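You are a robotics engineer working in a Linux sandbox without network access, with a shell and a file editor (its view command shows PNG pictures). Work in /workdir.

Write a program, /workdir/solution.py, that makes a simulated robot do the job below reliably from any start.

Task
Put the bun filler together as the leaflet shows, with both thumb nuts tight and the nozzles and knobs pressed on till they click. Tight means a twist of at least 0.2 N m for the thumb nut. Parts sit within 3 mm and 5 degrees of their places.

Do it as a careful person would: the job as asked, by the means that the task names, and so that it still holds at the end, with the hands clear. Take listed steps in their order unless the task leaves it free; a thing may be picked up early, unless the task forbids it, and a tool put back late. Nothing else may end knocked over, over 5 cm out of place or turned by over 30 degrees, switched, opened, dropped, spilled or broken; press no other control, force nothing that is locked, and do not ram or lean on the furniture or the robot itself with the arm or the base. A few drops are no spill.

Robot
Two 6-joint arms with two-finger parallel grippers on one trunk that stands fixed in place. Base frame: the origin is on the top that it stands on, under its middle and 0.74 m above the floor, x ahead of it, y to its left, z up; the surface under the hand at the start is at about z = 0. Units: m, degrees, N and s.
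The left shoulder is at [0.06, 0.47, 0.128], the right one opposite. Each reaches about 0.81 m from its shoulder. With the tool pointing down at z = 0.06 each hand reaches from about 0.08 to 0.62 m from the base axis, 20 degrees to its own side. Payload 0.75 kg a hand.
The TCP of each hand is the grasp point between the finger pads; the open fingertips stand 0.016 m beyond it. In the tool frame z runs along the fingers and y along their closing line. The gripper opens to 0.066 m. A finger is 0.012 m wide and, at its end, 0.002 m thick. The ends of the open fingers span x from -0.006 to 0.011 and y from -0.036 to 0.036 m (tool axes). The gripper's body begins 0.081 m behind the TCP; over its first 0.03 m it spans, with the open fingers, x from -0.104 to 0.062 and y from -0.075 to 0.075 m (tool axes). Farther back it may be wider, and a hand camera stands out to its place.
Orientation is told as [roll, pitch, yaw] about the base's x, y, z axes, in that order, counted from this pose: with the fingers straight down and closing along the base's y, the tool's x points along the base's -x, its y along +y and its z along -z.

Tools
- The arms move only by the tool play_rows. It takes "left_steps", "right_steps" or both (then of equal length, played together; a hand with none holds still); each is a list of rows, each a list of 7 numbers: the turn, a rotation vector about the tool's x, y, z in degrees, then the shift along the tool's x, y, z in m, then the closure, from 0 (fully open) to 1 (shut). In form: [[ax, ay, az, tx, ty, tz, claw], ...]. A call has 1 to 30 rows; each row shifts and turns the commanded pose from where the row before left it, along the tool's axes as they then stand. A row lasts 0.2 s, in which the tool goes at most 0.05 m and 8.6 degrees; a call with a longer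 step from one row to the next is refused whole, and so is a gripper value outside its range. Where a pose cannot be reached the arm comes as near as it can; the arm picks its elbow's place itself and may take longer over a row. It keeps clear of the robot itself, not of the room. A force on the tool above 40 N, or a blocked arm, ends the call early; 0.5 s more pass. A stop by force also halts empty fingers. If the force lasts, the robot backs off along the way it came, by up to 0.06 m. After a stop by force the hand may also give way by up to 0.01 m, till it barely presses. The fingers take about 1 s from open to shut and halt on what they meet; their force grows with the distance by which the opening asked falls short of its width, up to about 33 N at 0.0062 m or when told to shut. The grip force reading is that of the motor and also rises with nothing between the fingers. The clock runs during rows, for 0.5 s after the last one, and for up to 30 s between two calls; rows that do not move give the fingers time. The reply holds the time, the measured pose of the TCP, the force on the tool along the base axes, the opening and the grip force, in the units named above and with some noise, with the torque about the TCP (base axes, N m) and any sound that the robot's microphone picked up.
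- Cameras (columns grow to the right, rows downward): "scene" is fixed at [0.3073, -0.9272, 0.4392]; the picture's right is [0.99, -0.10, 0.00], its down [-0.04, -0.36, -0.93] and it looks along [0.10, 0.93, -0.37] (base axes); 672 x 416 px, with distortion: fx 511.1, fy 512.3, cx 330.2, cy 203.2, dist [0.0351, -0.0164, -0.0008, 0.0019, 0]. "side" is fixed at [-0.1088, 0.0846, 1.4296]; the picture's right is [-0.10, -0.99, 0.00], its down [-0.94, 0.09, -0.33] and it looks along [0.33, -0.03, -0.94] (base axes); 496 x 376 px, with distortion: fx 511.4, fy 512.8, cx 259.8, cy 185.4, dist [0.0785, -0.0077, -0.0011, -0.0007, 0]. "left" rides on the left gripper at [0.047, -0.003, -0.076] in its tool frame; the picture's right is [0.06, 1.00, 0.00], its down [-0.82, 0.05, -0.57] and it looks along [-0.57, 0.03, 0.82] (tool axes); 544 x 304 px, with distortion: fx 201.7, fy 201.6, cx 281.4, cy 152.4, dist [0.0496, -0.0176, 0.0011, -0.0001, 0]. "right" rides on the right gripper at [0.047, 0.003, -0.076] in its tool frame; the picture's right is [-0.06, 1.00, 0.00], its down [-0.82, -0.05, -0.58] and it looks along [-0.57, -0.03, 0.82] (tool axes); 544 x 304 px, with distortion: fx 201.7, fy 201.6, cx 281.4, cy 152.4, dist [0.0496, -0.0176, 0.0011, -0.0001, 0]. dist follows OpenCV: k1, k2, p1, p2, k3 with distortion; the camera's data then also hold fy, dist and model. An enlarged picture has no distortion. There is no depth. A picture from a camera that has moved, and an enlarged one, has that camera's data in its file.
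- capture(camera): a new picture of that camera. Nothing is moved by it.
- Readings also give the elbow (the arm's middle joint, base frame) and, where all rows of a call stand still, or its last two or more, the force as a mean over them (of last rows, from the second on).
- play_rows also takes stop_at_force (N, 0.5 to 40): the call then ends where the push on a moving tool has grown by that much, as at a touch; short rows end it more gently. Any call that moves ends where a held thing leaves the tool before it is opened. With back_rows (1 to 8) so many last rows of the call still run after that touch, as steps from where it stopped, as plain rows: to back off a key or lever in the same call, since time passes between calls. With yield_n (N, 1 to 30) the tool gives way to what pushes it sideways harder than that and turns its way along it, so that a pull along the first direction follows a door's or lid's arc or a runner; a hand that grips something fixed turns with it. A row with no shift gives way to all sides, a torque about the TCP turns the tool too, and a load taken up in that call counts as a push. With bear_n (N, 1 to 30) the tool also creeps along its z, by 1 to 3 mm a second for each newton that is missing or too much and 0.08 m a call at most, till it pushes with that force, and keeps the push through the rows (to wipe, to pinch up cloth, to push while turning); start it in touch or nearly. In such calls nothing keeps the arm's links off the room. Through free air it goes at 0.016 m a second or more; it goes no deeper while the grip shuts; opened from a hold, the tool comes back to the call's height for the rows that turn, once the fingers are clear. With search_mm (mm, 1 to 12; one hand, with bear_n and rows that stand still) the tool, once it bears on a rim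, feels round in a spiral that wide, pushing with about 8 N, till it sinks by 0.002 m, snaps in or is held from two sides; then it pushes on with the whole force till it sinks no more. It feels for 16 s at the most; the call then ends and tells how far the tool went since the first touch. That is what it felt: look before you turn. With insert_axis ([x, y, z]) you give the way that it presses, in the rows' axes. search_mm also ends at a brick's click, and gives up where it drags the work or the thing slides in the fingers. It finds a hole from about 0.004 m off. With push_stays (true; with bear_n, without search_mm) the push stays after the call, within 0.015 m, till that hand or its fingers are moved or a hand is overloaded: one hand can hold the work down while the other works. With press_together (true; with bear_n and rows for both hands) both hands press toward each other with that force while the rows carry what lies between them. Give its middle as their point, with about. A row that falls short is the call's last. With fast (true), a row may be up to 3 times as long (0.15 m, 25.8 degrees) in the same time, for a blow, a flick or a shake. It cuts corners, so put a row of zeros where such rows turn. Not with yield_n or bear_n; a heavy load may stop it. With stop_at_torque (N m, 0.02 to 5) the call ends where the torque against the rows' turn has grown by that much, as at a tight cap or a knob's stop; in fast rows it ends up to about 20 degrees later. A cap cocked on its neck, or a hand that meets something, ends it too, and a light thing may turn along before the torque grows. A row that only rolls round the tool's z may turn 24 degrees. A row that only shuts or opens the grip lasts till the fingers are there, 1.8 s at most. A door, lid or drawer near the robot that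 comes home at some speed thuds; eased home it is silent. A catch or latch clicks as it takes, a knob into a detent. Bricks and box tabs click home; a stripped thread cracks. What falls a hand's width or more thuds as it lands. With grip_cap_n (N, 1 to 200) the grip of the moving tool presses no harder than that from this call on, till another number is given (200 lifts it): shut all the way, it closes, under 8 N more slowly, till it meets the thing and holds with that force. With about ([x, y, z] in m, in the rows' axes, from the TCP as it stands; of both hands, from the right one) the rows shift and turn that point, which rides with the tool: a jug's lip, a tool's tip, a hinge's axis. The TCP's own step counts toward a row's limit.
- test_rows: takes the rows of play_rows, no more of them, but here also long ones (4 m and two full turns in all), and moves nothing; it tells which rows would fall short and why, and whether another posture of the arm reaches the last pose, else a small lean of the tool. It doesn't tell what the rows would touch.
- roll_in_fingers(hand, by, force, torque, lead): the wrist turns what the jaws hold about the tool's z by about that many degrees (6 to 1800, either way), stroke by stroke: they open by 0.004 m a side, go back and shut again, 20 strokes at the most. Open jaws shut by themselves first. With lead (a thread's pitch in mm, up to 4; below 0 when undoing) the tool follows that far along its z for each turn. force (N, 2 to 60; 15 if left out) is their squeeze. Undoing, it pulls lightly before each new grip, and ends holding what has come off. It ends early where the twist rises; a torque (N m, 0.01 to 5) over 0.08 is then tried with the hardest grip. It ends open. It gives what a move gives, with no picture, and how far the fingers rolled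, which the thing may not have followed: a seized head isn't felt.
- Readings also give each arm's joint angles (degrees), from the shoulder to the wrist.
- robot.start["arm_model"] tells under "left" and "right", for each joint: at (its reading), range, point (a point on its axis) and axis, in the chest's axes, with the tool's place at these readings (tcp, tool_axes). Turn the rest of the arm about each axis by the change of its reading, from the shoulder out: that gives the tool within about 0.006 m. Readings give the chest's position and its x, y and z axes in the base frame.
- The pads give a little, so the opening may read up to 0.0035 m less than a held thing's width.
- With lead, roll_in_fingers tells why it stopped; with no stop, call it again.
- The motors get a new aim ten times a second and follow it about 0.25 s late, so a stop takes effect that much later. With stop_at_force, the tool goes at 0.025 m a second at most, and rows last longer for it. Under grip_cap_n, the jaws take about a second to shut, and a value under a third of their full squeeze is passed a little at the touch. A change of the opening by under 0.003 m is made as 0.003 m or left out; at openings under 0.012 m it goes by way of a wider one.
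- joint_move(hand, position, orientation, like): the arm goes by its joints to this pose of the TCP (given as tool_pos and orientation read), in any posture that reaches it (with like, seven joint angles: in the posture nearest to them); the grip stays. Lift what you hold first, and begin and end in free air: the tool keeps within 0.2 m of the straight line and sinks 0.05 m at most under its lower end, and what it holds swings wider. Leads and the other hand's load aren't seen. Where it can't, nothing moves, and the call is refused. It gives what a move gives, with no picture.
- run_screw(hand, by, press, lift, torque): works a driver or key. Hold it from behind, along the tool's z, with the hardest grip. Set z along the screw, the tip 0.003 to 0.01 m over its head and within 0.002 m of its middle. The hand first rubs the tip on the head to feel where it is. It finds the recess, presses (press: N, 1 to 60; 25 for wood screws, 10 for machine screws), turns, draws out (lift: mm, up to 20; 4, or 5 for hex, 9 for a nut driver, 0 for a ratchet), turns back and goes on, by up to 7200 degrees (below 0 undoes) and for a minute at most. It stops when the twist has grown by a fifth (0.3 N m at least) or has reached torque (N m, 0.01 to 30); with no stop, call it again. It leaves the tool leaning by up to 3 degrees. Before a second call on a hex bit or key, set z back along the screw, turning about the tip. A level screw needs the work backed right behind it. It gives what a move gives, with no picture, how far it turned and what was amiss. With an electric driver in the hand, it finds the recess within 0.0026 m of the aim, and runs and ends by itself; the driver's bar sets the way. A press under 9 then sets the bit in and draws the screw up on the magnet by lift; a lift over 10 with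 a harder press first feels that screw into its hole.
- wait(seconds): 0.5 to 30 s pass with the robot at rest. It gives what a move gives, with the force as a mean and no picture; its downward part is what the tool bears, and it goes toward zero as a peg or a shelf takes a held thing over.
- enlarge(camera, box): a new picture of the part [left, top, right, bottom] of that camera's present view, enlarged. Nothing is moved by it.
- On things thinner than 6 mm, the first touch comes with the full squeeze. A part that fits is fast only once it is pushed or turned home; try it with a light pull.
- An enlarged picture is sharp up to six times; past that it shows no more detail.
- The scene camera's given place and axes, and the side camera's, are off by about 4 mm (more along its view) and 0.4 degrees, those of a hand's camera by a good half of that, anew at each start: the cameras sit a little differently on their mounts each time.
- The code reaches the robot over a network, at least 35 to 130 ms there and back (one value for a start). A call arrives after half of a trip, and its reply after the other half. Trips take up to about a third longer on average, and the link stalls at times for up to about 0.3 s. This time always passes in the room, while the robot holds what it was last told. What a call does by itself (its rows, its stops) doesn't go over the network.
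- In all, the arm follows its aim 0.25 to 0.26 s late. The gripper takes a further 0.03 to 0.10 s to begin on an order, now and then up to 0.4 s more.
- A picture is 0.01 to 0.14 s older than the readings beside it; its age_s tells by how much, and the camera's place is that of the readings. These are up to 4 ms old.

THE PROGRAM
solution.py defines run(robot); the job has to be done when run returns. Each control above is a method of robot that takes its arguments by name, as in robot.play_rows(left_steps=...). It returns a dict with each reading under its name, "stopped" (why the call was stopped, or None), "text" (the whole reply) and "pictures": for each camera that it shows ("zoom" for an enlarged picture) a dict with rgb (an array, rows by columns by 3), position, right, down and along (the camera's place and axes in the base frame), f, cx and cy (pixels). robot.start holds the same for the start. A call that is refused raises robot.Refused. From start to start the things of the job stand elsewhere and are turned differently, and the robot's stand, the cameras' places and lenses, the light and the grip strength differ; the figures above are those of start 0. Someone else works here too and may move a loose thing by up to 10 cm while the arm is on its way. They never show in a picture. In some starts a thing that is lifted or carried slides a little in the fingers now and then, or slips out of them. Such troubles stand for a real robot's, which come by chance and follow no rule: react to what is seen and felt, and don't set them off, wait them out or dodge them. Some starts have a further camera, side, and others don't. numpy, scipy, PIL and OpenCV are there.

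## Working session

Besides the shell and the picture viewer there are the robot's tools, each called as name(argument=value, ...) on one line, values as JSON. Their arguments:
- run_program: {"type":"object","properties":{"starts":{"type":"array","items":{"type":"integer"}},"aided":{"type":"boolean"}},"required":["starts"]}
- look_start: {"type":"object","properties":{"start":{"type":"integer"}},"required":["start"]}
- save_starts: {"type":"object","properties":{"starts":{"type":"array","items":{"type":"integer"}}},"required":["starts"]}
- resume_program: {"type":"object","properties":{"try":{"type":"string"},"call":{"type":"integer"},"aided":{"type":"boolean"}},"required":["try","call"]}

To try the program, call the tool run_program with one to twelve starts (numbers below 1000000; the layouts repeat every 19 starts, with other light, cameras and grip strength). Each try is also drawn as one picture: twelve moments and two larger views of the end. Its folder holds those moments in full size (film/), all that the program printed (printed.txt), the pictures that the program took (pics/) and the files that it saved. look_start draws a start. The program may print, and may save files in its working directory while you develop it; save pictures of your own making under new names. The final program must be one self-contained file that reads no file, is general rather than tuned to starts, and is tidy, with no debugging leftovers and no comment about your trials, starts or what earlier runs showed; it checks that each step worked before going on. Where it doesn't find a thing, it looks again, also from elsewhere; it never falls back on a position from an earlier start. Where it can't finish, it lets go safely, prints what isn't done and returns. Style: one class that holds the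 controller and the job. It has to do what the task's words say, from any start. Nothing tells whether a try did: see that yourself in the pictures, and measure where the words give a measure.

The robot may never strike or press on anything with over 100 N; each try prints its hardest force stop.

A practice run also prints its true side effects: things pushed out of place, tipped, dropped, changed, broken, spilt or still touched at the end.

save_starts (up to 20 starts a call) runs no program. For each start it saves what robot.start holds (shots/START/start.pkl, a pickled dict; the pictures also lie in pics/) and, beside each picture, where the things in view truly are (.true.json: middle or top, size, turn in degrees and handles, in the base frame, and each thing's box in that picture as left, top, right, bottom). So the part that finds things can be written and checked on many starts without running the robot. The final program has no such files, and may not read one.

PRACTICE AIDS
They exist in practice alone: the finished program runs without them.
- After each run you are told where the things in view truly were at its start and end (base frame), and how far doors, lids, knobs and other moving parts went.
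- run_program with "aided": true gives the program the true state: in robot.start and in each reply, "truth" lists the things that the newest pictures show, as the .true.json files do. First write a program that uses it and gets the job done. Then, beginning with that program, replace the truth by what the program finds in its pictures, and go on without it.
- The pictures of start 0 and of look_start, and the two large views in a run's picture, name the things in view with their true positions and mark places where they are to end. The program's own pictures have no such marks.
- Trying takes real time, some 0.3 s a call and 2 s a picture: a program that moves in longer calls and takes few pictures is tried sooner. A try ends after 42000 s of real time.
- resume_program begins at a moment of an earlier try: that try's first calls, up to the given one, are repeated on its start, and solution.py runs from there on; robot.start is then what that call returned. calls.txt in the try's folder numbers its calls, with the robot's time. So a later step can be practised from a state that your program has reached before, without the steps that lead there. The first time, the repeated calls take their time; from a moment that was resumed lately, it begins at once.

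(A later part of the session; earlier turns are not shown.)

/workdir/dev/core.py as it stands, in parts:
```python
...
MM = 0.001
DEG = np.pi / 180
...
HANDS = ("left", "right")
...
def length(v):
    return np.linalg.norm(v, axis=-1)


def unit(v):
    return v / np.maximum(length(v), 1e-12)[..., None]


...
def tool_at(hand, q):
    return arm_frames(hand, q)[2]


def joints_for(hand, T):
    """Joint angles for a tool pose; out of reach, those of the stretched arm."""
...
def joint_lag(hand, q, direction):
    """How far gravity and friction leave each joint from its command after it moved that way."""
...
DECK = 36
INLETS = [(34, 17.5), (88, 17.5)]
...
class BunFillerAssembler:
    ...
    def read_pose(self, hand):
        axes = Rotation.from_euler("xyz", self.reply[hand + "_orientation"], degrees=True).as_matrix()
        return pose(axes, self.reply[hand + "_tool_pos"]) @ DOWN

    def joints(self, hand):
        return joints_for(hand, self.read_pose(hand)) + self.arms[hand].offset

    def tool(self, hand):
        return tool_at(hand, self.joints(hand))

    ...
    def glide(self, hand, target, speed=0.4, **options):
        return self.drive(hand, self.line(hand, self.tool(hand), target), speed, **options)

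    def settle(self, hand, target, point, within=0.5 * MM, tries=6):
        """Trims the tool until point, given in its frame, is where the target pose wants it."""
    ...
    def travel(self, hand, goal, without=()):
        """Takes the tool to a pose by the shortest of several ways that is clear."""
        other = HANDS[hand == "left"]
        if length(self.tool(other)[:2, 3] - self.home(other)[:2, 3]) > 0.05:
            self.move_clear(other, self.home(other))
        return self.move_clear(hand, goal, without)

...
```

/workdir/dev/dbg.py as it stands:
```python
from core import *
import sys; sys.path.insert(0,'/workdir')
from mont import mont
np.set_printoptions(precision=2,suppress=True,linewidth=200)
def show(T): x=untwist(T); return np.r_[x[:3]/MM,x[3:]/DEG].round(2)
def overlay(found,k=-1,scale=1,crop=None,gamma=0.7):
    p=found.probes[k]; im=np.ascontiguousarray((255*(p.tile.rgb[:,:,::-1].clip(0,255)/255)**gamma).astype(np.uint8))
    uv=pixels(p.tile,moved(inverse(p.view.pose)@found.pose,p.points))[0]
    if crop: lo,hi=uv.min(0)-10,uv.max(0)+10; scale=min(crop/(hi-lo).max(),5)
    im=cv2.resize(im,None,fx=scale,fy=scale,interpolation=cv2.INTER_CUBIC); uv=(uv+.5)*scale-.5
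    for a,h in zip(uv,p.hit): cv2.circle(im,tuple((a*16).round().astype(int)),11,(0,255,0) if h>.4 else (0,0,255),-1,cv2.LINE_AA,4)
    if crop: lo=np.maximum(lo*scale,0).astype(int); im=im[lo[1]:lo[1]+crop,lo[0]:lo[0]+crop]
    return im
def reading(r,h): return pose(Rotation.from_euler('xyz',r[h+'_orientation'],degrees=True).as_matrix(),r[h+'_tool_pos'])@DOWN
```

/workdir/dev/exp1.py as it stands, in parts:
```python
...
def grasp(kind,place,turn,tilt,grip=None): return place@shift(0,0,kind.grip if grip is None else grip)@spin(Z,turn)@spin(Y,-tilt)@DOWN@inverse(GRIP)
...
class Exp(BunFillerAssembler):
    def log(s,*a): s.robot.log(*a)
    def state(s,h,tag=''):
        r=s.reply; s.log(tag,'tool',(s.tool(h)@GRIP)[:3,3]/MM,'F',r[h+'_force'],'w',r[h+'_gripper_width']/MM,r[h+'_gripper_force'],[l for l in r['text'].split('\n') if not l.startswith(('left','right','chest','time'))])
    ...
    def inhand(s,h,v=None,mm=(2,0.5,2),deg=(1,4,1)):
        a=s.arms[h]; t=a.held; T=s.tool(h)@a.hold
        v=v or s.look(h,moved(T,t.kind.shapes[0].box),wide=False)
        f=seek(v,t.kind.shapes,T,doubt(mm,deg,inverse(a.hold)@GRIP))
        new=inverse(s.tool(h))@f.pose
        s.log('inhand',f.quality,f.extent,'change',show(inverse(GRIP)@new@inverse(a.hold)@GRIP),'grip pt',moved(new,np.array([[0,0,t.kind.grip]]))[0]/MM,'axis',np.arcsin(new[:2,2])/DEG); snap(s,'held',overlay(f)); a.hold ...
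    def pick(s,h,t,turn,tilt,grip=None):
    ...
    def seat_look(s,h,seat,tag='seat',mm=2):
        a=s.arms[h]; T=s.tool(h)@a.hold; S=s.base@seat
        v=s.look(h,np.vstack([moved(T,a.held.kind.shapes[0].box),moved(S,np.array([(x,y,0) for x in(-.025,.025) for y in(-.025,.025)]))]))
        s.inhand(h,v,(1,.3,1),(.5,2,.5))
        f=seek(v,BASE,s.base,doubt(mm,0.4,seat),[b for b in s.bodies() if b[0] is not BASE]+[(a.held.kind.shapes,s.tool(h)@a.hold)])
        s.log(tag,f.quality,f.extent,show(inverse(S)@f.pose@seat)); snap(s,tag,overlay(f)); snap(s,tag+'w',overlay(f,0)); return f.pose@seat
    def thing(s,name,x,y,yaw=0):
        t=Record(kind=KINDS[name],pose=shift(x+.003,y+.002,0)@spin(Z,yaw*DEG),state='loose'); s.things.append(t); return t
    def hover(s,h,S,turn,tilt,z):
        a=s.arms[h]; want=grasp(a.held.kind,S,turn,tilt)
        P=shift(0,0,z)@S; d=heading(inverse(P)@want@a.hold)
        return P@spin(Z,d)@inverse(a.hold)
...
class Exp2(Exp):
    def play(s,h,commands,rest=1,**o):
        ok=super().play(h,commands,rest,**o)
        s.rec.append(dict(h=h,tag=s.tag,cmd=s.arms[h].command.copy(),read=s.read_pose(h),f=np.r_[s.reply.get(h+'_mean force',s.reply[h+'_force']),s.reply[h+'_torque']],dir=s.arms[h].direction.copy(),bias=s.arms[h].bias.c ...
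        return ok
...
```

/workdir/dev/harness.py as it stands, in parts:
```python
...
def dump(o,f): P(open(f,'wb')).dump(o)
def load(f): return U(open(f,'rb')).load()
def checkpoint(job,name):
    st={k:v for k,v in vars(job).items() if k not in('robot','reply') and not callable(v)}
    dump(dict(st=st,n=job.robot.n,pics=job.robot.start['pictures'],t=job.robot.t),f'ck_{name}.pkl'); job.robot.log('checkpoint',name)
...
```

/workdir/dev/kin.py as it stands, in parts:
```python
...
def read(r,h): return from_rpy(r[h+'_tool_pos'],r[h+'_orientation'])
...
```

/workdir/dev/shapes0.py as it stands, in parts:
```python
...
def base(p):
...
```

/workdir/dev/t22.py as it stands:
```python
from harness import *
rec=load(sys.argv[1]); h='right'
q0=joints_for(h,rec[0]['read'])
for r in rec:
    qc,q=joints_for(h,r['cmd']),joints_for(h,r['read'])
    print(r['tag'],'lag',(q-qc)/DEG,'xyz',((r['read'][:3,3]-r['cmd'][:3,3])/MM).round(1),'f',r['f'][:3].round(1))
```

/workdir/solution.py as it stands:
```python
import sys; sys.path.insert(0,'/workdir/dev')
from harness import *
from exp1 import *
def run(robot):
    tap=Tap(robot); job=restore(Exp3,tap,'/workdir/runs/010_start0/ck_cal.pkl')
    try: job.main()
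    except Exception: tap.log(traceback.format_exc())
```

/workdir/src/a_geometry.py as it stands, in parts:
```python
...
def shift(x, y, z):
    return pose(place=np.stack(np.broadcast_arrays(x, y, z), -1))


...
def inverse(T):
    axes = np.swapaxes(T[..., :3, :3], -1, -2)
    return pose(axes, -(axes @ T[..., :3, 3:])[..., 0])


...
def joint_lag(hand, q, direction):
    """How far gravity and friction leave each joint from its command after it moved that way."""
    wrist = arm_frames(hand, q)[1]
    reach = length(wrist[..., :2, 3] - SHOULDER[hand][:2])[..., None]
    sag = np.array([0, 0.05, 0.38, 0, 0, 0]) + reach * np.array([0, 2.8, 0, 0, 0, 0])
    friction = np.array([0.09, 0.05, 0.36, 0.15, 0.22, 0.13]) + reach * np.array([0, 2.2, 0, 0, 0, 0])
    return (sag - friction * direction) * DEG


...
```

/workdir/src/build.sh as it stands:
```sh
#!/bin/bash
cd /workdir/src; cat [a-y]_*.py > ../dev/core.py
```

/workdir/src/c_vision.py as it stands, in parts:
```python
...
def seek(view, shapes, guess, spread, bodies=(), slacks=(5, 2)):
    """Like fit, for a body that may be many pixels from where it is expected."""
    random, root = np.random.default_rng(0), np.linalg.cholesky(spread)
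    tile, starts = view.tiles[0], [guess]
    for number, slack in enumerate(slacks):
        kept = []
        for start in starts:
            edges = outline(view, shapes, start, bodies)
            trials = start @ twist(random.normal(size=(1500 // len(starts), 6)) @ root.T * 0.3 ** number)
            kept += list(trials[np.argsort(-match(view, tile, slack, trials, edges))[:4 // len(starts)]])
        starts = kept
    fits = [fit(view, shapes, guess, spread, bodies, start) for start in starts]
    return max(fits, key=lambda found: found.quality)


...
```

```bash
cd /workdir/dev; python t22.py ../runs/013_start0/rec.pkl
```

```text
go lag [ 0.14  1.27  0.4   0.12 -0.19 -0.16] xyz [ -1.8   0.5 -14.1] f [8.6 9.8 1.1]
zero lag [ 0.15  1.28  0.34  0.06 -0.13  0.06] xyz [ -1.7   0.5 -13.9] f [8.5 9.3 0.8]
zero lag [ 0.1   1.19  0.47  0.19 -0.26 -0.03] xyz [ -1.8   0.4 -13.7] f [8.1 8.6 0.7]
zero lag [ 0.17  1.16  0.5   0.06 -0.27  0.09] xyz [ -2.    0.5 -13.6] f [7.  8.  0.1]
zero lag [ 0.16  1.14  0.49  0.07 -0.24  0.08] xyz [ -2.    0.4 -13.4] f [6.6 7.5 0. ]
zero lag [ 0.16  1.13  0.45  0.07 -0.19  0.08] xyz [ -2.    0.4 -13.1] f [ 6.2  6.9 -0.3]
.01mm lag [ 0.15  1.1   0.46  0.08 -0.27  0.06] xyz [ -1.8   0.5 -12.8] f [ 5.9  6.4 -0.6]
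.01mm lag [ 0.14  1.07  0.45  0.09 -0.23  0.05] xyz [ -1.8   0.4 -12.5] f [ 5.4  6.  -0.6]
.01mm lag [ 0.16  1.04  0.47  0.08 -0.21  0.07] xyz [ -2.    0.4 -12.3] f [ 5.2  5.8 -0.4]
.01mm lag [ 0.15  0.96  0.55  0.09 -0.32  0.07] xyz [ -2.    0.4 -12. ] f [ 4.7  5.4 -0.5]
.01mm lag [ 0.14  0.91  0.59  0.1  -0.31  0.06] xyz [ -2.1   0.2 -11.8] f [ 4.7  5.1 -0.8]
.01mm lag [ 0.14  0.91  0.53  0.1  -0.25  0.05] xyz [ -2.    0.2 -11.5] f [ 4.4  4.6 -0.8]
.01mm lag [ 0.13  0.84  0.63  0.11 -0.37  0.05] xyz [ -2.    0.2 -11.3] f [ 4.1  4.7 -0.9]
.01mm lag [ 0.1   0.85  0.5   0.12 -0.25  0.  ] xyz [ -1.7   0.1 -10.7] f [ 3.9  4.5 -0.9]
.01mm lag [ 0.09  0.82  0.48  0.13 -0.21 -0.01] xyz [ -1.7  -0.  -10.4] f [ 4.   4.4 -0.6]
.01mm lag [ 0.11  0.74  0.61  0.13 -0.36  0.02] xyz [ -1.9   0.1 -10.3] f [ 3.5  4.  -1. ]
.3mm lag [ 0.11  0.71  0.57  0.13 -0.28  0.02] xyz [-1.9  0.  -9.8] f [ 3.5  3.9 -0.6]
.3mm lag [ 0.11  0.72  0.55  0.13 -0.27  0.02] xyz [-1.9  0.1 -9.8] f [ 3.2  3.9 -1. ]
.3mm lag [ 0.09  0.7   0.45  0.15 -0.25 -0.01] xyz [-1.5  0.2 -9. ] f [ 0.3  0.7 -2.5]
.3mm lag [ 0.09  0.73  0.38  0.12 -0.21  0.1 ] xyz [-1.4  0.3 -8.9] f [ 0.5  1.  -2.5]
.3mm lag [ 0.08  0.64  0.38  0.13 -0.13  0.09] xyz [-1.5  0.  -8.2] f [ 0.7  1.4 -2.2]
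.3mm lag [ 0.07  0.61  0.45  0.14 -0.26  0.07] xyz [-1.4  0.1 -8.2] f [ 0.7  1.6 -2.4]
.3mm lag [ 0.06  0.56  0.42  0.14 -0.18  0.06] xyz [-1.4 -0.1 -7.6] f [ 1.   1.3 -1.8]
.3mm lag [ 0.05  0.58  0.36  0.15 -0.14  0.05] xyz [-1.3 -0.  -7.5] f [-0.   0.6 -2.4]
.3mm lag [ 0.04  0.52  0.41  0.16 -0.22  0.05] xyz [-1.2  0.  -7.1] f [ 0.9  1.5 -1. ]
.3mm lag [ 0.04  0.53  0.38  0.16 -0.21  0.05] xyz [-1.2  0.1 -7.1] f [-0.2 -0.1 -2. ]
roll lag [ 0.04  0.54  0.3   0.24 -0.18 -0.12] xyz [-1.2  0.4 -6.7] f [-1.5 -1.3 -2.2]
roll lag [ 0.02  0.47  0.22  0.28  0.01 -0.03] xyz [-1.4  0.1 -5.8] f [ 0.8  1.2 -0.4]
roll lag [-0.01  0.45  0.22  0.31 -0.03 -0.39] xyz [-1.2  0.1 -5.6] f [2.1 3.2 0.2]
roll lag [-0.01  0.42  0.22  0.18 -0.03  0.37] xyz [-0.9 -0.2 -5.3] f [-0.7 -1.1 -1.3]
roll lag [-0.    0.44  0.12  0.26 -0.01 -0.17] xyz [-0.9  0.3 -4.9] f [-0.5 -0.4 -1. ]
roll lag [-0.18  0.38  0.18  0.61 -0.04 -0.45] xyz [-0.6 -0.2 -4.7] f [-1.8 -1.6 -2.2]
roll lag [-0.17  0.47 -0.04  0.43  0.03 -0.4 ] xyz [ 0.2 -0.  -4.2] f [-4.3 -5.  -3.4]
roll lag [-0.19  0.44 -0.11  0.41  0.28 -0.09] xyz [ 0.  -0.6 -3.8] f [-0.6 -1.  -0.8]
roll lag [-0.16  0.5  -0.24  0.33  0.41 -0.07] xyz [ 0.1 -0.5 -3.6] f [ 0.2 -0.1 -0.7]
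roll lag [-0.15  0.44  0.15  0.28 -0.18  0.11] xyz [ 0.4 -0.3 -4.9] f [5.4 5.4 2.1]
same lag [-0.15  0.44 -0.23  0.26 -0.01 -0.07] xyz [ 1.1  0.4 -2.7] f [4.2 5.4 2.1]
same lag [-0.21  0.39 -0.24  0.32 -0.06 -0.24] xyz [ 1.5  0.3 -2.2] f [3.9 4.7 2.4]
same lag [-0.23  0.4   0.31  0.3  -0.52 -0.26] xyz [ 1.2 -0.4 -5.2] f [4.8 5.1 2.5]
same lag [-0.2   0.39 -0.11  0.29  0.02 -0.24] xyz [ 1.  -0.3 -3. ] f [4.1 4.4 2.4]
same lag [-0.21  0.4  -0.1   0.28  0.08 -0.25] xyz [ 0.9 -0.6 -3.3] f [3.9 4.5 2.1]
same lag [-0.21  0.35 -0.46  0.32  0.2  -0.25] xyz [ 1.5  0.3 -0.7] f [3.3 3.5 2.6]
same lag [-0.21  0.31 -0.38  0.33  0.06 -0.26] xyz [ 1.6  0.4 -0.7] f [3.2 3.6 2.9]
same lag [-0.23  0.33 -0.13  0.31 -0.   -0.26] xyz [ 1.2 -0.3 -2.3] f [3.5 4.2 2.6]
same lag [-0.22  0.35 -0.28  0.3   0.22 -0.26] xyz [ 1.1 -0.4 -1.8] f [4.4 4.7 2.4]
same lag [-0.23  0.31  0.19  0.34  0.1  -0.2 ] xyz [ 0.  -1.5 -4.2] f [5.9 5.5 2. ]
slow lag [-0.16  0.29 -0.14  0.28  0.15 -0.19] xyz [ 0.5 -0.3 -2. ] f [4.7 4.8 2.8]
slow lag [-0.12  0.28 -0.19  0.27  0.2  -0.16] xyz [ 0.3 -0.1 -1.7] f [3.7 3.9 2.4]
slow lag [-0.12  0.29 -0.24  0.27  0.25 -0.15] xyz [ 0.3 -0.  -1.5] f [4.1 4.5 2.9]
slow lag [-0.15  0.25 -0.02  0.38  0.08 -0.22] xyz [ 0.  -0.2 -2.3] f [4.4 4.4 2.6]
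slow lag [-0.08  0.25 -0.33  0.28  0.18 -0.11] xyz [ 0.4  0.7 -0.5] f [3.4 3.6 2.9]
slow lag [-0.06  0.2  -0.22  0.34  0.23 -0.02] xyz [-0.3  0.5 -0.8] f [3.7 3.4 2.4]
slow lag [-0.05  0.2  -0.16  0.34  0.17 -0.01] xyz [-0.4  0.5 -1.1] f [4.2 4.2 2.8]
slow lag [-0.03  0.2  -0.39  0.27  0.29 -0.06] xyz [0.  0.9 0.2] f [3.4 3.7 3.1]
slow lag [-0.07  0.18 -0.11  0.37  0.14 -0.14] xyz [-0.4  0.4 -1.2] f [4.5 4.3 2.6]
slow lag [-0.03  0.16 -0.17  0.28  0.01 -0.06] xyz [ 0.   0.9 -0.5] f [3.2 3.6 2.9]
```

```bash
cd /workdir; cat >> dev/exp1.py <<'E'
class Exp4(Exp2):
    def note(s,h): s.rec.append(dict(h=h,tag=s.tag+f' {s.robot.t:.0f}',cmd=s.arms[h].command.copy(),read=s.read_pose(h),f=np.r_[s.reply.get(h+'_mean force',s.reply[h+'_force']),s.reply[h+'_torque']]))
    def main(s):
        s.rec=[]; s.tag='go'
        try:
            h='right'; a=s.arms[h]
            q0=np.array([25,22,74,0,75,0])*DEG
            s.travel(h,tool_at(h,q0)); e=np.array([1,1,1,1,1,1])*DEG
            for sg in (-1,1):
                for mode in ('wait','rows'):
                    s.tag=f'move{sg}'
                    BunFillerAssembler.play(s,h,tool_at(h,q0-sg*e*np.array([2,4,4,4,3,2,1,.5,0])[:,None]),2); s.note(h)
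                    s.tag=mode
                    for i in range(4):
                        if mode=='wait': s.reply=s.robot.wait(seconds=4)
                        else: BunFillerAssembler.play(s,h,[],18)
                        s.note(h)
            for i in range(6):
                sg=(-1,1)[i%2]; s.tag=f'move{sg}'
                BunFillerAssembler.play(s,h,tool_at(h,q0-sg*e*np.array([2,4,4,4,3,2,1,.5,0])[:,None]),2); s.note(h)
        finally: dump(s.rec,'rec.pkl')
E
sed -i 's/restore(Exp3,/restore(Exp4,/' solution.py
```

```text
(no output)
```

resume_program(try="010_start0", call=111)

```text
start 0: the program ran to its end; ended at 236 s after 27 calls; force stops 0; side effects: none; picture: runs/014_start0/film.png
truly, at the start (base frame, m): filler base middle [0.404, 0.005, 0.076], turned -90.0 degrees; inlet valve middle [0.282, 0.111, 0.011], turned -2.0 degrees; outlet valve middle [0.475, -0.188, 0.011], turned 172.0 degrees; pump barrel middle [0.193, 0.233, 0.035], turned -137.0 degrees; piston middle [0.638, -0.284, 0.044], turned 81.0 degrees; rod guide middle [0.47, -0.263, 0.008], turned 119.0 degrees; inlet valve middle [0.323, -0.285, 0.011], turned 68.0 degrees; outlet valve middle [0.444, -0.332, 0.011], turned -169.0 degrees; pump barrel middle [0.245, 0.395, 0.035], turned -36.0 degrees; piston middle [0.156, -0.262, 0.044], turned -156.0 degrees; rod guide middle [0.513, -0.074, 0.008], turned -97.0 degrees; clamp plate middle [0.17, 0.075, 0.005], turned 67.0 degrees; push bar middle [0.381, 0.266, 0.007], turned -153.0 degrees; hopper lid middle [0.585, 0.338, 0.018], turned 109.0 degrees; thumb nut middle [0.34, -0.228, 0.011], turned 26.0 degrees; nozzle middle [0.169, -0.168, 0.018], turned 114.0 degrees
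truly, at the end (base frame, m): filler base middle [0.404, 0.005, 0.076], turned -90.0 degrees; inlet valve middle [0.282, 0.111, 0.011], turned -2.0 degrees; outlet valve middle [0.475, -0.188, 0.011], turned 172.0 degrees; pump barrel middle [0.193, 0.233, 0.035], turned -137.0 degrees; piston middle [0.638, -0.284, 0.044], turned 81.0 degrees; rod guide middle [0.47, -0.263, 0.008], turned 119.0 degrees; inlet valve middle [0.323, -0.285, 0.011], turned 68.0 degrees; outlet valve middle [0.444, -0.332, 0.011], turned -169.0 degrees; pump barrel middle [0.245, 0.395, 0.035], turned -36.0 degrees; piston middle [0.156, -0.262, 0.044], turned -156.0 degrees; rod guide middle [0.513, -0.074, 0.008], turned -97.0 degrees; clamp plate middle [0.17, 0.075, 0.005], turned 67.0 degrees; push bar middle [0.381, 0.266, 0.007], turned -153.0 degrees; hopper lid middle [0.585, 0.338, 0.018], turned 109.0 degrees; thumb nut middle [0.34, -0.228, 0.011], turned 26.0 degrees; nozzle middle [0.169, -0.168, 0.018], turned 114.0 degrees
```

```bash
cd /workdir/dev; python t22.py ../runs/014_start0/rec.pkl
```

```text
go lag [ 0.12  1.75 -0.32  0.67  0.28 -0.55] xyz [ -0.1   3.6 -13.5] f [11.3  5.6  2.1]
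move-1 141 lag [-0.26  1.54  1.08  1.15 -0.31 -0.36] xyz [ -3.3   0.3 -19.2] f [ 1.2  1.1 -3.6]
wait 146 lag [-0.33  1.36  0.92  1.05 -0.38 -0.41] xyz [ -2.1  -0.2 -16.8] f [ 2.2  1.4 -3.2]
wait 151 lag [-0.31  1.27  0.8   0.95 -0.36 -0.36] xyz [ -1.6  -0.2 -15.3] f [ 3.3  1.7 -2.4]
wait 155 lag [-0.33  1.14  0.71  0.95 -0.35 -0.38] xyz [ -1.3  -0.2 -13.7] f [ 3.7  1.9 -1.8]
wait 160 lag [-0.34  1.05  0.67  0.95 -0.32 -0.4 ] xyz [ -1.2  -0.3 -12.7] f [ 3.6  1.8 -1.4]
move-1 162 lag [-0.37  1.49  0.7   1.16  0.12 -0.47] xyz [ -2.8  -0.5 -16.8] f [ 1.4  1.3 -3.7]
rows 167 lag [-0.43  1.34  0.6   1.17  0.08 -0.53] xyz [ -2.1  -0.7 -14.9] f [ 2.5  1.6 -3.1]
rows 171 lag [-0.44  1.21  0.48  1.05  0.11 -0.41] xyz [ -1.6  -1.  -13.2] f [ 3.4  2.  -2.4]
rows 175 lag [-0.43  1.09  0.41  1.05  0.11 -0.4 ] xyz [ -1.4  -0.8 -11.7] f [ 3.9  2.1 -1.8]
rows 179 lag [-0.46  1.    0.36  1.06  0.04 -0.44] xyz [ -0.9  -0.9 -10.7] f [ 3.9  2.1 -1.5]
move1 182 lag [-0.51 -0.65 -0.08  0.47 -0.07 -0.43] xyz [ 1.4 -2.5  6.2] f [ 0.2 -0.1  2.2]
wait 186 lag [-0.47 -0.6   0.11  0.46 -0.11 -0.38] xyz [ 0.7 -2.4  4.7] f [-0.9 -0.6  1.6]
wait 191 lag [-0.44 -0.49  0.11  0.45 -0.01 -0.35] xyz [ 0.4 -2.3  3.7] f [-1.7 -0.9  1.1]
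wait 196 lag [-0.45 -0.47  0.22  0.56 -0.04 -0.39] xyz [-0.  -2.2  2.9] f [-1.9 -1.   0.7]
wait 200 lag [-0.46 -0.41  0.28  0.56 -0.07 -0.4 ] xyz [-0.1 -2.3  2. ] f [-2.1 -1.1  0.4]
move1 203 lag [-0.27 -0.55  0.01  0.65 -0.26 -0.34] xyz [0.6 0.1 4.9] f [-0.1 -0.4  2. ]
rows 207 lag [-0.23 -0.53  0.23  0.64 -0.3  -0.3 ] xyz [-0.2  0.1  3.5] f [-1.1 -0.8  1.3]
rows 211 lag [-0.18 -0.53  0.75  0.65 -0.41 -0.35] xyz [-1.9 -0.2  0.6] f [1.8 0.6 2.4]
rows 216 lag [-0.15 -0.43  0.65  0.65 -0.32 -0.32] xyz [-1.9  0.1  0.2] f [-1.6 -1.   0.7]
rows 220 lag [-0.14 -0.36  0.63  0.64 -0.36 -0.31] xyz [-1.7  0.3 -0.2] f [-2.2 -1.2  0.2]
move-1 222 lag [-0.01  1.69  0.53  0.83  0.28 -0.22] xyz [ -3.5   1.4 -17.7] f [ 1.6  0.8 -3.3]
move1 225 lag [-0.23 -0.89  0.33  0.73 -0.44 -0.23] xyz [-0.4  0.3  6.1] f [ 0.4 -0.2  2. ]
move-1 228 lag [-0.15  1.39  1.15  0.83 -0.14 -0.27] xyz [ -4.1  -0.2 -18.4] f [ 1.3  0.8 -3.5]
move1 231 lag [-0.19 -0.47 -0.41  0.43  0.07 -0.2 ] xyz [1.1 0.3 6.4] f [ 0.6 -0.1  2.5]
move-1 234 lag [-0.17  1.65  0.63  1.03  0.32 -0.23] xyz [ -3.7   0.5 -17.9] f [ 1.5  1.2 -3.8]
move1 236 lag [-0.35 -0.81  0.23  0.46 -0.12 -0.36] xyz [-0.2 -1.7  5.8] f [ 0.7 -0.1  2.6]
```

```bash
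cd /workdir/dev; cat > t23.py <<'E'
from harness import *
views=load('../runs/010_start0/views.pkl')
for w in views:
    if w.camera not in HANDS: continue
    h=w.camera; q=joints_for(h,w.read); qc=joints_for(h,w.arm.command)
    print(h[0],'lag',(q-qc)/DEG,'dir',w.arm.direction.round(0),'res',((q-qc)-joint_lag(h,q,w.arm.direction))/DEG,(w.read[:3,3]-tool_at(h,qc+joint_lag(h,q,w.arm.direction))[:3,3])/MM)
E
python t23.py; head -30 ../runs/014_start0/texts.txt | grep -v left
```

```text
l lag [ 0.04 -0.01  0.02 -0.06 -0.08  0.04] dir [0. 0. 0. 0. 0. 0.] res [ 0.04 -1.21 -0.36 -0.06 -0.08  0.04] [-0.34  0.56 10.52]
r lag [ 0.04 -0.01 -0.03 -0.09 -0.01  0.02] dir [0. 0. 0. 0. 0. 0.] res [ 0.04 -1.33 -0.41 -0.09 -0.01  0.02] [-1.06 -1.81 12.51]
l lag [ 0.04 -0.01  0.04 -0.06 -0.1   0.04] dir [0. 0. 0. 0. 0. 0.] res [ 0.04 -1.21 -0.34 -0.06 -0.1   0.04] [-0.34  0.56 10.42]
r lag [ 0.04 -0.01 -0.03 -0.09 -0.01  0.02] dir [0. 0. 0. 0. 0. 0.] res [ 0.04 -1.33 -0.41 -0.09 -0.01  0.02] [-1.06 -1.81 12.51]
l lag [ 0.35 -0.88  0.85 -0.13  0.16  0.1 ] dir [-1.  1. -1. -1. -1.  1.] res [ 0.26 -1.09  0.11 -0.28 -0.06  0.23] [-0.72  2.15  7.96]
l lag [ 0.14  0.4  -1.06 -0.    0.47  0.7 ] dir [-1.  1. -1.  1.  1. -1.] res [ 0.05  0.09 -1.8   0.15  0.69  0.57] [ 0.73 -0.04  8.58]
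l lag [-0.43  1.94 -0.67  0.48  0.5  -0.43] dir [ 1. -1.  1. -1. -1.  1.] res [-0.34 -0.66 -0.69  0.33  0.28 -0.3 ] [-2.16 -0.63 10.51]
l lag [ 0.16  0.29 -0.86 -0.27  0.55  0.07] dir [ 1.  1. -1. -1.  1. -1.] res [ 0.25 -0.03 -1.6  -0.42  0.77 -0.06] [0.91 1.02 8.9 ]
l lag [ 0.17  2.29 -1.39 -0.08  0.98  0.05] dir [-1. -1.  1.  1. -1. -1.] res [ 0.08 -0.39 -1.41  0.07  0.76 -0.08] [ 0.56  0.96 11.18]
l lag [ 0.13  1.36  0.11  0.13 -0.12 -0.31] dir [-1. -1.  1.  1. -1.  1.] res [ 0.04 -1.    0.09  0.28 -0.34 -0.18] [0.76 0.43 9.5 ]
l lag [-0.2  -0.78  1.05  0.42 -0.47 -0.23] dir [ 1.  1. -1. -1.  1.  1.] res [-0.11 -1.11  0.31  0.27 -0.25 -0.1 ] [-0.29 -0.06 10.11]
l lag [ 0.    1.79 -0.69  0.22  0.1   0.06] dir [ 1. -1.  1. -1.  1.  1.] res [ 0.09 -0.75 -0.71  0.07  0.32  0.19] [ 0.67  0.84 10.76]
l lag [ 0.18 -0.77  0.73 -0.02 -0.18  0.27] dir [-1.  1. -1.  1.  1. -1.] res [ 0.09 -1.09 -0.01  0.13  0.04  0.14] [ 0.28  1.82 10.87]
r lag [-0.53 -0.75  0.23  0.61  0.15 -0.34] dir [ 1.  1.  1.  1. -1. -1.] res [-0.44 -0.95  0.21  0.76 -0.07 -0.47] [-0.75 -1.56  6.21]
r lag [ 0.   -0.55  0.3   0.08 -0.37 -0.17] dir [ 1.  1. -1. -1.  1.  1.] res [ 0.09 -0.87 -0.44 -0.07 -0.15 -0.04] [-0.57  0.32 10.63]
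r lag [0.09 1.59 0.   0.22 0.09 0.24] dir [-1. -1.  1.  1. -1. -1.] res [ 0.   -0.96 -0.02  0.37 -0.13  0.11] [-1.93 -0.87  9.23]
r lag [ 0.04  1.15 -0.31 -0.06  0.37 -0.02] dir [ 1. -1.  1. -1. -1.  1.] res [ 0.13 -0.9  -0.33 -0.21  0.15  0.11] [-0.26  0.41  9.27]
r lag [ 0.01 -0.98  1.11  0.22 -0.51 -0.45] dir [-1.  1. -1.  1.  1.  1.] res [-0.08 -1.29  0.37  0.37 -0.29 -0.32] [-0.9  -0.2  10.21]
r lag [-0.06  0.47 -0.05  0.32 -0.11 -0.16] dir [-1.  1.  1.  1.  1. -1.] res [-0.15 -0.05 -0.07  0.47  0.11 -0.29] [-0.05  0.16  1.57]
r lag [-0.05  1.28  0.23  0.46 -0.28 -0.33] dir [ 1. -1.  1. -1. -1.  1.] res [ 0.04 -1.17  0.21  0.31 -0.5  -0.2 ] [-0.52  1.52  9.69]
r lag [-0.03  1.35  0.07 -0.01 -0.26  0.47] dir [ 1. -1.  1. -1. -1. -1.] res [ 0.06 -1.    0.05 -0.16 -0.48  0.34] [0.64 1.39 9.19]
r lag [ 0.12 -0.48  0.19  0.22 -0.14 -0.  ] dir [-1.  1. -1.  1.  1.  1.] res [ 0.03 -0.79 -0.55  0.37  0.08  0.13] [-1.27  0.82  9.85]
--- 113 play_rows {'right_steps': 10}
time_s: 138.5
right_tool_pos: [0.508, -0.261, 0.1593]
right_orientation: [-3.1, -8.2, 29.0]
right_force: [11.3, 5.6, 2.1]
right_torque: [-0.16, 0.18, 0.0]
right_gripper_width: 0.066
right_gripper_force: 0.0
right_joint angles: [26.1, 21.8, 0.0, 73.5, -2.8, 76.4, -2.2]
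right_elbow: [0.2101, -0.397, 0.3841]
right joints allow a turn about the tool's z of: [170.0, -170.0]
chest position: [0.0001, -0.0, 0.1281]
chest axes: [[1.0, 0.0, 0.0], [0.0, 1.0, 0.0], [0.0, 0.0, 1.0]]
--- 114 play_rows {'right_steps': 12}
time_s: 141.4
```

```bash
cd /workdir/dev; cat simple.py | head -60; sed -n 1,60p ../runs/006_start0/solution.py; grep -l "joint_lag\|friction" t*.py
```

```text
from kin import *
import pickle
def tool(h,p,tilt=0,yaw=0,roll=0):
    d=np.array(p)-shoulder(h); a=np.arctan2(d[1],d[0])
    return pose(Rz(a)@Ry(-np.radians(tilt))@Rx(np.radians(roll))@Rz(np.radians(yaw))@DOWN,p)
class S:
    def __init__(s,robot): s.robot=robot; s.log=[]; s.cmd={}; s.claw={'left':0,'right':0}
    def jm(s,h,T):
        s.r=s.robot.joint_move(hand=h, position=T[:3,3].tolist(), orientation=to_rpy(T).tolist()); s.cmd[h]=T; return s.r
    def go(s,h,T):
        a,b=ik(h,s.cmd[h]),ik(h,T); n=int(np.ceil(max(np.abs(b-a).max()/np.radians(4),np.linalg.norm(T[:3,3]-s.cmd[h][:3,3])/0.03,1)))
        rows=[]
        for k in range(1,n+1):
            U=fk(h,a+(b-a)*k/n); rows.append(row(s.cmd[h],U,s.claw[h])); s.cmd[h]=U
        for i in range(0,n,30): r=s.robot.play_rows(**{h+'_steps':rows[i:i+30]})
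        if r['stopped']: print(r['stopped'])
        s.r=s.robot.play_rows(**{h+'_steps':[[0,0,0,0,0,0,s.claw[h]]]*2})
        return s.r
    def grip(s,h,c):
        s.claw[h]=c; s.r=s.robot.play_rows(**{h+'_steps':[[0,0,0,0,0,0,c]]*2}); return s.r
    def shoot(s,cam,tag,boxes):
        P=[s.robot.enlarge(camera=cam,box=list(b))['pictures']['zoom'] for b in boxes]
        s.log.append(dict(tag=tag,cam=cam,cmd=dict(s.cmd),r={k:v for k,v in s.r.items() if k!='text'},P=P))
    def zoom(s,cam,p,z,tag):
        P=s.robot.start['pictures'][cam]
        d=np.array(p)-P['position']; u=P['cx']+P['f']*d@P['right']/(d@P['along']); v=P['cy']+P['f']*d@P['down']/(d@P['along'])
        H,W=P['rgb'].shape[:2]; w=W/z/2; h=H/z/2
        s.shoot(cam,tag,[[max(0,u-w),max(0,v-h),min(W,u+w),min(H,v+h)]])
    def save(s): pickle.dump(s.log,open('log.pkl','wb'))
import sys; sys.path.insert(0,'/workdir/dev')
from kin import *
import pickle
def tool(h,p,tilt=0,yaw=0,roll=0):
    d=np.array(p)-shoulder(h); a=np.arctan2(d[1],d[0])
    return pose(Rz(a)@Ry(-np.radians(tilt))@Rx(np.radians(roll))@Rz(np.radians(yaw))@DOWN,p)
def run(robot):
    log=[]; cmd={}; claw={'left':0,'right':0}
    def jm(h,T):
        r=robot.joint_move(hand=h, position=T[:3,3].tolist(), orientation=to_rpy(T).tolist()); cmd[h]=T; return r
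    def go(h,T):
        a,b=ik(h,cmd[h]),ik(h,T); n=int(np.ceil(max(np.abs(b-a).max()/np.radians(4),np.linalg.norm(T[:3,3]-cmd[h][:3,3])/0.03,1)))
        rows=[]
        for k in range(1,n+1):
            U=fk(h,a+(b-a)*k/n); rows.append(row(cmd[h],U,claw[h])); cmd[h]=U
        for i in range(0,n,30): r=robot.play_rows(**{h+'_steps':rows[i:i+30]})
        if r['stopped']: print(r['stopped'])
        r=robot.play_rows(**{h+'_steps':[[0,0,0,0,0,0,claw[h]]]*3})
        return r
    def shoot(h,r,tag,boxes=((0,0,544,304),(130,0,410,156))):
        P=[robot.enlarge(camera=h,box=list(b))['pictures']['zoom'] for b in boxes]
        log.append(dict(tag=tag,h=h,cmd=cmd[h].copy(),r={k:v for k,v in r.items() if k!='text'},P=P))
    jm('left',tool('left',[0.3,0.45,0.28])); jm('right',tool('right',[0.3,-0.3,0.28]))
    B=np.array(robot.start['truth'][0]['centre']); B[2]=0
    rng=np.random.default_rng(1)
    for h in ('right','left'):
        n=0
        while n<22:
            p=np.array([rng.uniform(0.2,0.44),rng.uniform(-0.25,0.25),rng.uniform(0.2,0.27)])
            if n>=14: p=B+[rng.uniform(-0.05,0.02),rng.uniform(-0.12,-0.05),rng.uniform(0.11,0.14)]
            if n>=14 and h=='left': break
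            T=tool(h,p,rng.uniform(-10,30) if n<14 else rng.uniform(0,15),rng.uniform(-70,70),rng.uniform(-15,15) if n<14 else 0)
            if h=='left' and p[2]<0.22: continue
            q=np.degrees(ik(h,T))
            if q[2]<25 or q[4]>120: continue
            c=T[:3,3]+T[:3,:3]@[0.047,0,-0.076]; al=T[:3,:3]@[-0.45,0,0.89]
            tgt=B+[0,-0.03,0.03]-c
            if n<14 and tgt@al/np.linalg.norm(tgt)<0.9: continue
            if n==14: go(h,tool(h,B+[-0.03,-0.1,0.22]))
            r=go(h,T); shoot(h,r,'base'); n+=1
        go(h,pose(cmd[h][:3,:3],[*cmd[h][:2,3],0.25]))
        go(h,tool(h,[0.3,0.45 if h=='left' else -0.4,0.28]))
    pickle.dump(log,open('log.pkl','wb'))
t15.py
t23.py
```

```bash
cd /workdir; python - <<'E'
import re
p='src/a_geometry.py'; s=open(p).read()
s=s.replace("sag = np.array([0, 0.05, 0.38, 0, 0, 0]) + reach * np.array([0, 2.8, 0, 0, 0, 0])","sag = np.array([0, 0, 0.2, 0, 0, 0]) + reach * np.array([0, 0.85, 0, 0, 0, 0])")
open(p,'w').write(s)
p='src/c_vision.py'; s=open(p).read()
s=s.replace("for start in starts]\n    return max(fits","for start in [guess] + starts]\n    return max(fits")
open(p,'w').write(s)
E
bash src/build.sh
cat >> dev/exp1.py <<'E'
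class Exp5(Exp):
    def search(s,h,axis,n=5,mm=4,rows=2):
        a=s.arms[h]; t=s.robot.t
        s.reply=s.robot.play_rows(**{h+'_steps':[[0,0,0,0,0,0,a.claw]]*rows},bear_n=n,search_mm=mm,insert_axis=axis.tolist())
        a.command=s.read_pose(h); a.direction=np.zeros(6); a.bias=np.zeros(6); s.state(h,f'searched {s.robot.t-t:.1f}s')
    def main(s):
        h='right'; a=s.arms[h]
        t=s.thing('inlet valve',.323,-.285)
        tilt=0*DEG
        s.pick(h,t,35*DEG,tilt)
        seat=shift(*np.array((*INLETS[1],DECK))*MM); turn=(50+90)*DEG
        s.travel(h,s.hover(h,s.base@seat,turn,tilt,0.04))
        S=s.seat_look(h,seat); checkpoint(s,'hover')
        for off in ((0,0),(2,0),(0,-2),(-2.5,2.5)):
            G=shift(off[0]*MM,off[1]*MM,0)@s.hover(h,S,turn,tilt,0.012); s.glide(h,G); n=s.robot.n
            s.log('glided',show(inverse(G@a.hold)@s.tool(h)@a.hold))
            ok=s.settle(h,G,a.hold[:3,3],0.7*MM,3); s.log('settled',ok,s.robot.n-n,show(inverse(G@a.hold)@s.tool(h)@a.hold))
            s.log('from',show(inverse(S)@s.tool(h)@a.hold))
            s.search(h,s.tool(h)[:3,:3].T@[0,0,-1])
            s.log('at',show(inverse(S)@s.tool(h)@a.hold)); s.inhand(h)
            s.play(h,[],3); s.log('rest',show(inverse(S)@s.tool(h)@a.hold),s.reply[h+'_force'])
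            G=shift(0,0,.035)@s.tool(h); s.glide(h,G); s.log('up',show(inverse(G@a.hold)@s.tool(h)@a.hold),a.bias/DEG)
E
sed -i 's/restore(Exp4,/restore(Exp5,/' solution.py
```

```text
(no output)
```

resume_program(try="010_start0", call=111)

```text
start 0: the program ran to its end; ended at 238 s after 46 calls; force stops 0; side effects: fl inlet1 is still touched; picture: runs/015_start0/film.png
truly, at the start (base frame, m): filler base middle [0.404, 0.005, 0.076], turned -90.0 degrees; inlet valve middle [0.282, 0.111, 0.011], turned -2.0 degrees; outlet valve middle [0.475, -0.188, 0.011], turned 172.0 degrees; pump barrel middle [0.193, 0.233, 0.035], turned -137.0 degrees; piston middle [0.638, -0.284, 0.044], turned 81.0 degrees; rod guide middle [0.47, -0.263, 0.008], turned 119.0 degrees; inlet valve middle [0.323, -0.285, 0.011], turned 68.0 degrees; outlet valve middle [0.444, -0.332, 0.011], turned -169.0 degrees; pump barrel middle [0.245, 0.395, 0.035], turned -36.0 degrees; piston middle [0.156, -0.262, 0.044], turned -156.0 degrees; rod guide middle [0.513, -0.074, 0.008], turned -97.0 degrees; clamp plate middle [0.17, 0.075, 0.005], turned 67.0 degrees; push bar middle [0.381, 0.266, 0.007], turned -153.0 degrees; hopper lid middle [0.585, 0.338, 0.018], turned 109.0 degrees; thumb nut middle [0.34, -0.228, 0.011], turned 26.0 degrees; nozzle middle [0.169, -0.168, 0.018], turned 114.0 degrees
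truly, at the end (base frame, m): filler base middle [0.404, 0.005, 0.076], turned -90.0 degrees; inlet valve middle [0.282, 0.111, 0.011], turned -2.0 degrees; outlet valve middle [0.475, -0.188, 0.011], turned 172.0 degrees; pump barrel middle [0.193, 0.233, 0.035], turned -137.0 degrees; piston middle [0.638, -0.284, 0.044], turned 81.0 degrees; rod guide middle [0.47, -0.263, 0.008], turned 119.0 degrees; inlet valve middle [0.424, -0.082, 0.087], turned 85.0 degrees; outlet valve middle [0.444, -0.332, 0.011], turned -169.0 degrees; pump barrel middle [0.245, 0.395, 0.035], turned -36.0 degrees; piston middle [0.156, -0.262, 0.044], turned -156.0 degrees; rod guide middle [0.513, -0.074, 0.008], turned -97.0 degrees; clamp plate middle [0.17, 0.075, 0.005], turned 67.0 degrees; push bar middle [0.381, 0.266, 0.007], turned -153.0 degrees; hopper lid middle [0.585, 0.338, 0.018], turned 109.0 degrees; thumb nut middle [0.34, -0.228, 0.011], turned 26.0 degrees; nozzle middle [0.169, -0.168, 0.018], turned 114.0 degrees
```

```bash
cd /workdir; cat runs/015_start0/log.txt
```

```text
[115 140s] locate inlet valve 0.67 136.20 [ 0.67 -0.71  1.86 -0.07 -0.28  0.  ] [ 326.67 -283.71    1.86]
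[116 142s] miss [-2.36  0.82 -4.19 -0.41 -0.55 -0.03]
[120 146s] settled True 4 [-0.16  0.31 -0.24 -0.19 -0.03  0.38]
[121 146s] locate inlet valve 0.58 134.20 [ 0.61  0.06  0.2   0.09 -0.44  0.  ] [ 327.28 -283.65    2.06]
[121 146s] before tool [ 326.63 -283.37   18.1 ] F [-4.8, -3.4, -0.6] w 32.00 0.20 []
[122 147s] closed tool [ 327.35 -282.87   18.5 ] F [-5.3, -3.8, 0.7] w 10.50 32.80 []
[123 149s] lifted tool [ 326.47 -283.13   57.91] F [1.4, 1.3, -5.9] w 10.50 32.80 []
[124 149s] inhand 0.68 68.00 change [-0.06  0.49  1.14  0.06 -0.93  0.02] grip pt [ 3.73 -0.12 13.59] axis [0.8  0.26]
[127 153s] inhand 0.69 134.80 change [ 0.12 -0.   -0.41  0.08 -0.29  0.  ] grip pt [ 3.85 -0.12 13.18] axis [1.09 0.34]
[127 153s] seat 0.51 775.60 [-0.25  0.05  0.98 -0.74 -0.73 -0.23]
[127 153s] checkpoint hover
[128 155s] glided [-1.84  0.17 -2.46 -0.39  0.55  0.03]
[131 158s] settled False 3 [ 0.19 -0.49 -0.32 -0.15  0.22  0.02]
[131 158s] from [  0.57   0.16  11.67  -0.31   0.01 105.39]
[132 172s] STOP stopped in row 2 (right hand): it sank and bears again, or is held from two sides; the commanded pose is now the measured one
[132 172s] searched 13.7s tool [427.53 -79.5   56.06] F [7.1, 8.5, 6.4] w 10.50 32.90 ['the right tool went since the first touch: [0.0, 0.0005, -0.0034]', 'stopped in row 2 (right hand): it sank and bears again, or is held from two sides; the commanded pose is now the measured one']
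[132 172s] at [ -0.8    1.41   1.93   1.31  -0.03 105.17]
[133 172s] inhand 0.63 70.00 change [ 0.41  0.01 -0.98 -0.01  1.77  0.  ] grip pt [ 4.3  -0.11 12.18] axis [-0.68  0.33]
[134 173s] rest [ -0.08   0.79   3.03  -0.74   0.08 105.18] [6.6, 7.8, 5.8]
[135 175s] up [-0.58  0.23  1.27  0.12 -0.26 -0.18] [ 0.06 -0.45  0.56 -0.03 -0.4   0.24]
[136 176s] glided [ 0.72  1.    0.54 -0.05  0.   -0.03]
[139 179s] settled False 3 [ 1.22 -0.23 -0.55  0.02  0.04  0.05]
[139 179s] from [  0.05   3.09  11.47  -0.02   0.05 105.42]
[140 194s] searched 14.6s tool [440.52 -86.4   63.5 ] F [1.0, 2.5, 14.7] w 10.50 33.60 ['the right tool went since the first touch: [0.0079, -0.0095, -0.0002]']
[140 194s] at [  6.07  14.46  10.41   3.97  -0.31 105.06]
[141 194s] inhand 0.73 71.80 change [-0.02  0.03  0.39  0.03  0.68  0.  ] grip pt [ 4.28 -0.08 12.56] axis [-1.36  0.36]
[142 195s] rest [  6.03  14.59   9.93   3.3   -0.31 105.07] [0.8, 2.1, 13.1]
[143 197s] up [ -0.97  -2.49 -13.69  -0.69   0.98  -0.09] [-0.13  0.6   0.6  -0.11 -0.55 -0.03]
[144 198s] glided [ 2.47 -3.59 -1.79 -0.02 -0.25 -0.48]
[147 201s] settled False 3 [-0.67  0.07 -1.66  0.04  0.16  0.04]
[147 201s] from [  2.26  -0.82  10.31  -0.12   0.15 105.4 ]
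[148 217s] STOP stopped in row 2 (right hand): it sank and bears again, or is held from two sides; the commanded pose is now the measured one
[148 217s] searched 15.8s tool [427.43 -79.86  55.44] F [-6.4, -7.2, -4.1] w 10.50 33.20 ['the right tool went since the first touch: [0.0001, 0.0001, -0.005]', 'stopped in row 2 (right hand): it sank and bears again, or is held from two sides; the commanded pose is now the measured one']
[148 217s] at [ -0.4    0.85   1.89   1.65   1.12 105.32]
[149 217s] inhand 0.57 70.00 change [ 0.8   0.05 -1.89  0.24 -3.12 -0.  ] grip pt [ 5.05 -0.03 10.72] axis [1.75 0.6 ]
[150 218s] rest [ -0.3    0.9    3.71   5.11   0.57 105.22] [-6.0, -5.4, -3.5]
[151 220s] up [-1.24 -0.22  0.91 -0.13 -0.08 -0.17] [ 0.11 -0.34  0.45 -0.15 -0.1   0.29]
[152 222s] glided [ 1.91  1.01  0.5  -0.07 -0.01  0.09]
[154 224s] settled True 2 [ 0.35  0.27  0.39 -0.28  0.46  0.02]
[154 224s] from [ -2.7   -2.38  12.39  -0.62   0.06 105.37]
[155 235s] STOP stopped in row 2 (right hand): it sank and bears again, or is held from two sides; the commanded pose is now the measured one
[155 235s] searched 11.9s tool [427.03 -81.39  57.63] F [8.5, 8.7, 7.2] w 10.50 33.10 ['the right tool went since the first touch: [0.0025, -0.0049, -0.0059]', 'stopped in row 2 (right hand): it sank and bears again, or is held from two sides; the commanded pose is now the measured one']
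[155 235s] at [  1.99  -0.2    5.98   0.51   1.01 105.64]
[156 235s] inhand 0.66 60.20 change [-1.6  -0.08  1.57 -0.69 -2.53 -0.03] grip pt [ 3.5  -0.13 12.37] axis [ 4.28 -0.1 ]
[157 237s] rest [  0.19   1.1    4.31   3.47   1.68 105.58] [6.6, 7.7, 7.0]
[158 238s] up [ 1.63  0.86  0.73  0.1  -0.41 -0.03] [ 0.04  0.06 -0.28 -0.12 -0.19  0.09]
```

```bash
cd /workdir; cat >> dev/exp1.py <<'E'
class Exp6(Exp):
    def err(s,h,G):
        e=((s.tool(h)@GRIP)[:3,3]-(G@GRIP)[:3,3])/MM; r=unit(np.r_[G[:2,3]-SHOULDER[h][:2],0])
        return np.array([e@r,e@np.cross([0,0,1],r),e[2]])
    def main(s):
        h='right'; a=s.arms[h]; k=KINDS['inlet valve']; rng=np.random.default_rng(0); R=[]
        for p,turn,tilt in (((.42,-.08,.1),140,0),((.40,-.25,.06),20,10)):
            G0=grasp(k,shift(*p),turn*DEG,tilt*DEG)
            s.travel(h,shift(0,0,.02)@G0)
            for i in range(16):
                G=shift(*rng.normal(size=2)*.002,0)@G0
                s.glide(h,shift(0,0,.015)@G0); s.glide(h,G); E=[s.err(h,G)]
                for _ in range(4):
                    if length(E[-1][:2])<.4 and abs(E[-1][2])<1.5: break
                    s.settle(h,shift(0,0,np.clip(E[-1][2],-1,1)*MM)@G,GRIP[:3,3],.1*MM,1); E.append(s.err(h,G))
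                T=s.tool(h)
                if i%2==0: s.glide(h,shift(0,0,-.005)@T)
                else:
                    q=s.joints(h); d=np.array([0,1.,0,0,0,0]); a.direction=d
                    c=q-a.offset-joint_lag(h,q,d)-a.bias
                    s.play(h,tool_at(h,[c,c+d*.27*DEG,c+d*.55*DEG]))
                d=s.err(h,T); R.append((p,i%2,E,d))
                s.log(i%2,' '.join(str(e.round(1)) for e in E),'drift',d.round(1))
        dump(R,'rec.pkl')
E
sed -i 's/restore(Exp5,/restore(Exp6,/' solution.py
```

```text
(no output)
```

resume_program(try="010_start0", call=111)

```text
start 0: the program ran to its end; ended at 367 s after 203 calls; force stops 0; side effects: none; picture: runs/016_start0/film.png
truly, at the start (base frame, m): filler base middle [0.404, 0.005, 0.076], turned -90.0 degrees; inlet valve middle [0.282, 0.111, 0.011], turned -2.0 degrees; outlet valve middle [0.475, -0.188, 0.011], turned 172.0 degrees; pump barrel middle [0.193, 0.233, 0.035], turned -137.0 degrees; piston middle [0.638, -0.284, 0.044], turned 81.0 degrees; rod guide middle [0.47, -0.263, 0.008], turned 119.0 degrees; inlet valve middle [0.323, -0.285, 0.011], turned 68.0 degrees; outlet valve middle [0.444, -0.332, 0.011], turned -169.0 degrees; pump barrel middle [0.245, 0.395, 0.035], turned -36.0 degrees; piston middle [0.156, -0.262, 0.044], turned -156.0 degrees; rod guide middle [0.513, -0.074, 0.008], turned -97.0 degrees; clamp plate middle [0.17, 0.075, 0.005], turned 67.0 degrees; push bar middle [0.381, 0.266, 0.007], turned -153.0 degrees; hopper lid middle [0.585, 0.338, 0.018], turned 109.0 degrees; thumb nut middle [0.34, -0.228, 0.011], turned 26.0 degrees; nozzle middle [0.169, -0.168, 0.018], turned 114.0 degrees
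truly, at the end (base frame, m): filler base middle [0.404, 0.005, 0.076], turned -90.0 degrees; inlet valve middle [0.282, 0.111, 0.011], turned -2.0 degrees; outlet valve middle [0.475, -0.188, 0.011], turned 172.0 degrees; pump barrel middle [0.193, 0.233, 0.035], turned -137.0 degrees; piston middle [0.638, -0.284, 0.044], turned 81.0 degrees; rod guide middle [0.47, -0.263, 0.008], turned 119.0 degrees; inlet valve middle [0.323, -0.285, 0.011], turned 68.0 degrees; outlet valve middle [0.444, -0.332, 0.011], turned -169.0 degrees; pump barrel middle [0.245, 0.395, 0.035], turned -36.0 degrees; piston middle [0.156, -0.262, 0.044], turned -156.0 degrees; rod guide middle [0.513, -0.074, 0.008], turned -97.0 degrees; clamp plate middle [0.17, 0.075, 0.005], turned 67.0 degrees; push bar middle [0.381, 0.266, 0.007], turned -153.0 degrees; hopper lid middle [0.585, 0.338, 0.018], turned 109.0 degrees; thumb nut middle [0.34, -0.228, 0.011], turned 26.0 degrees; nozzle middle [0.169, -0.168, 0.018], turned 114.0 degrees
```

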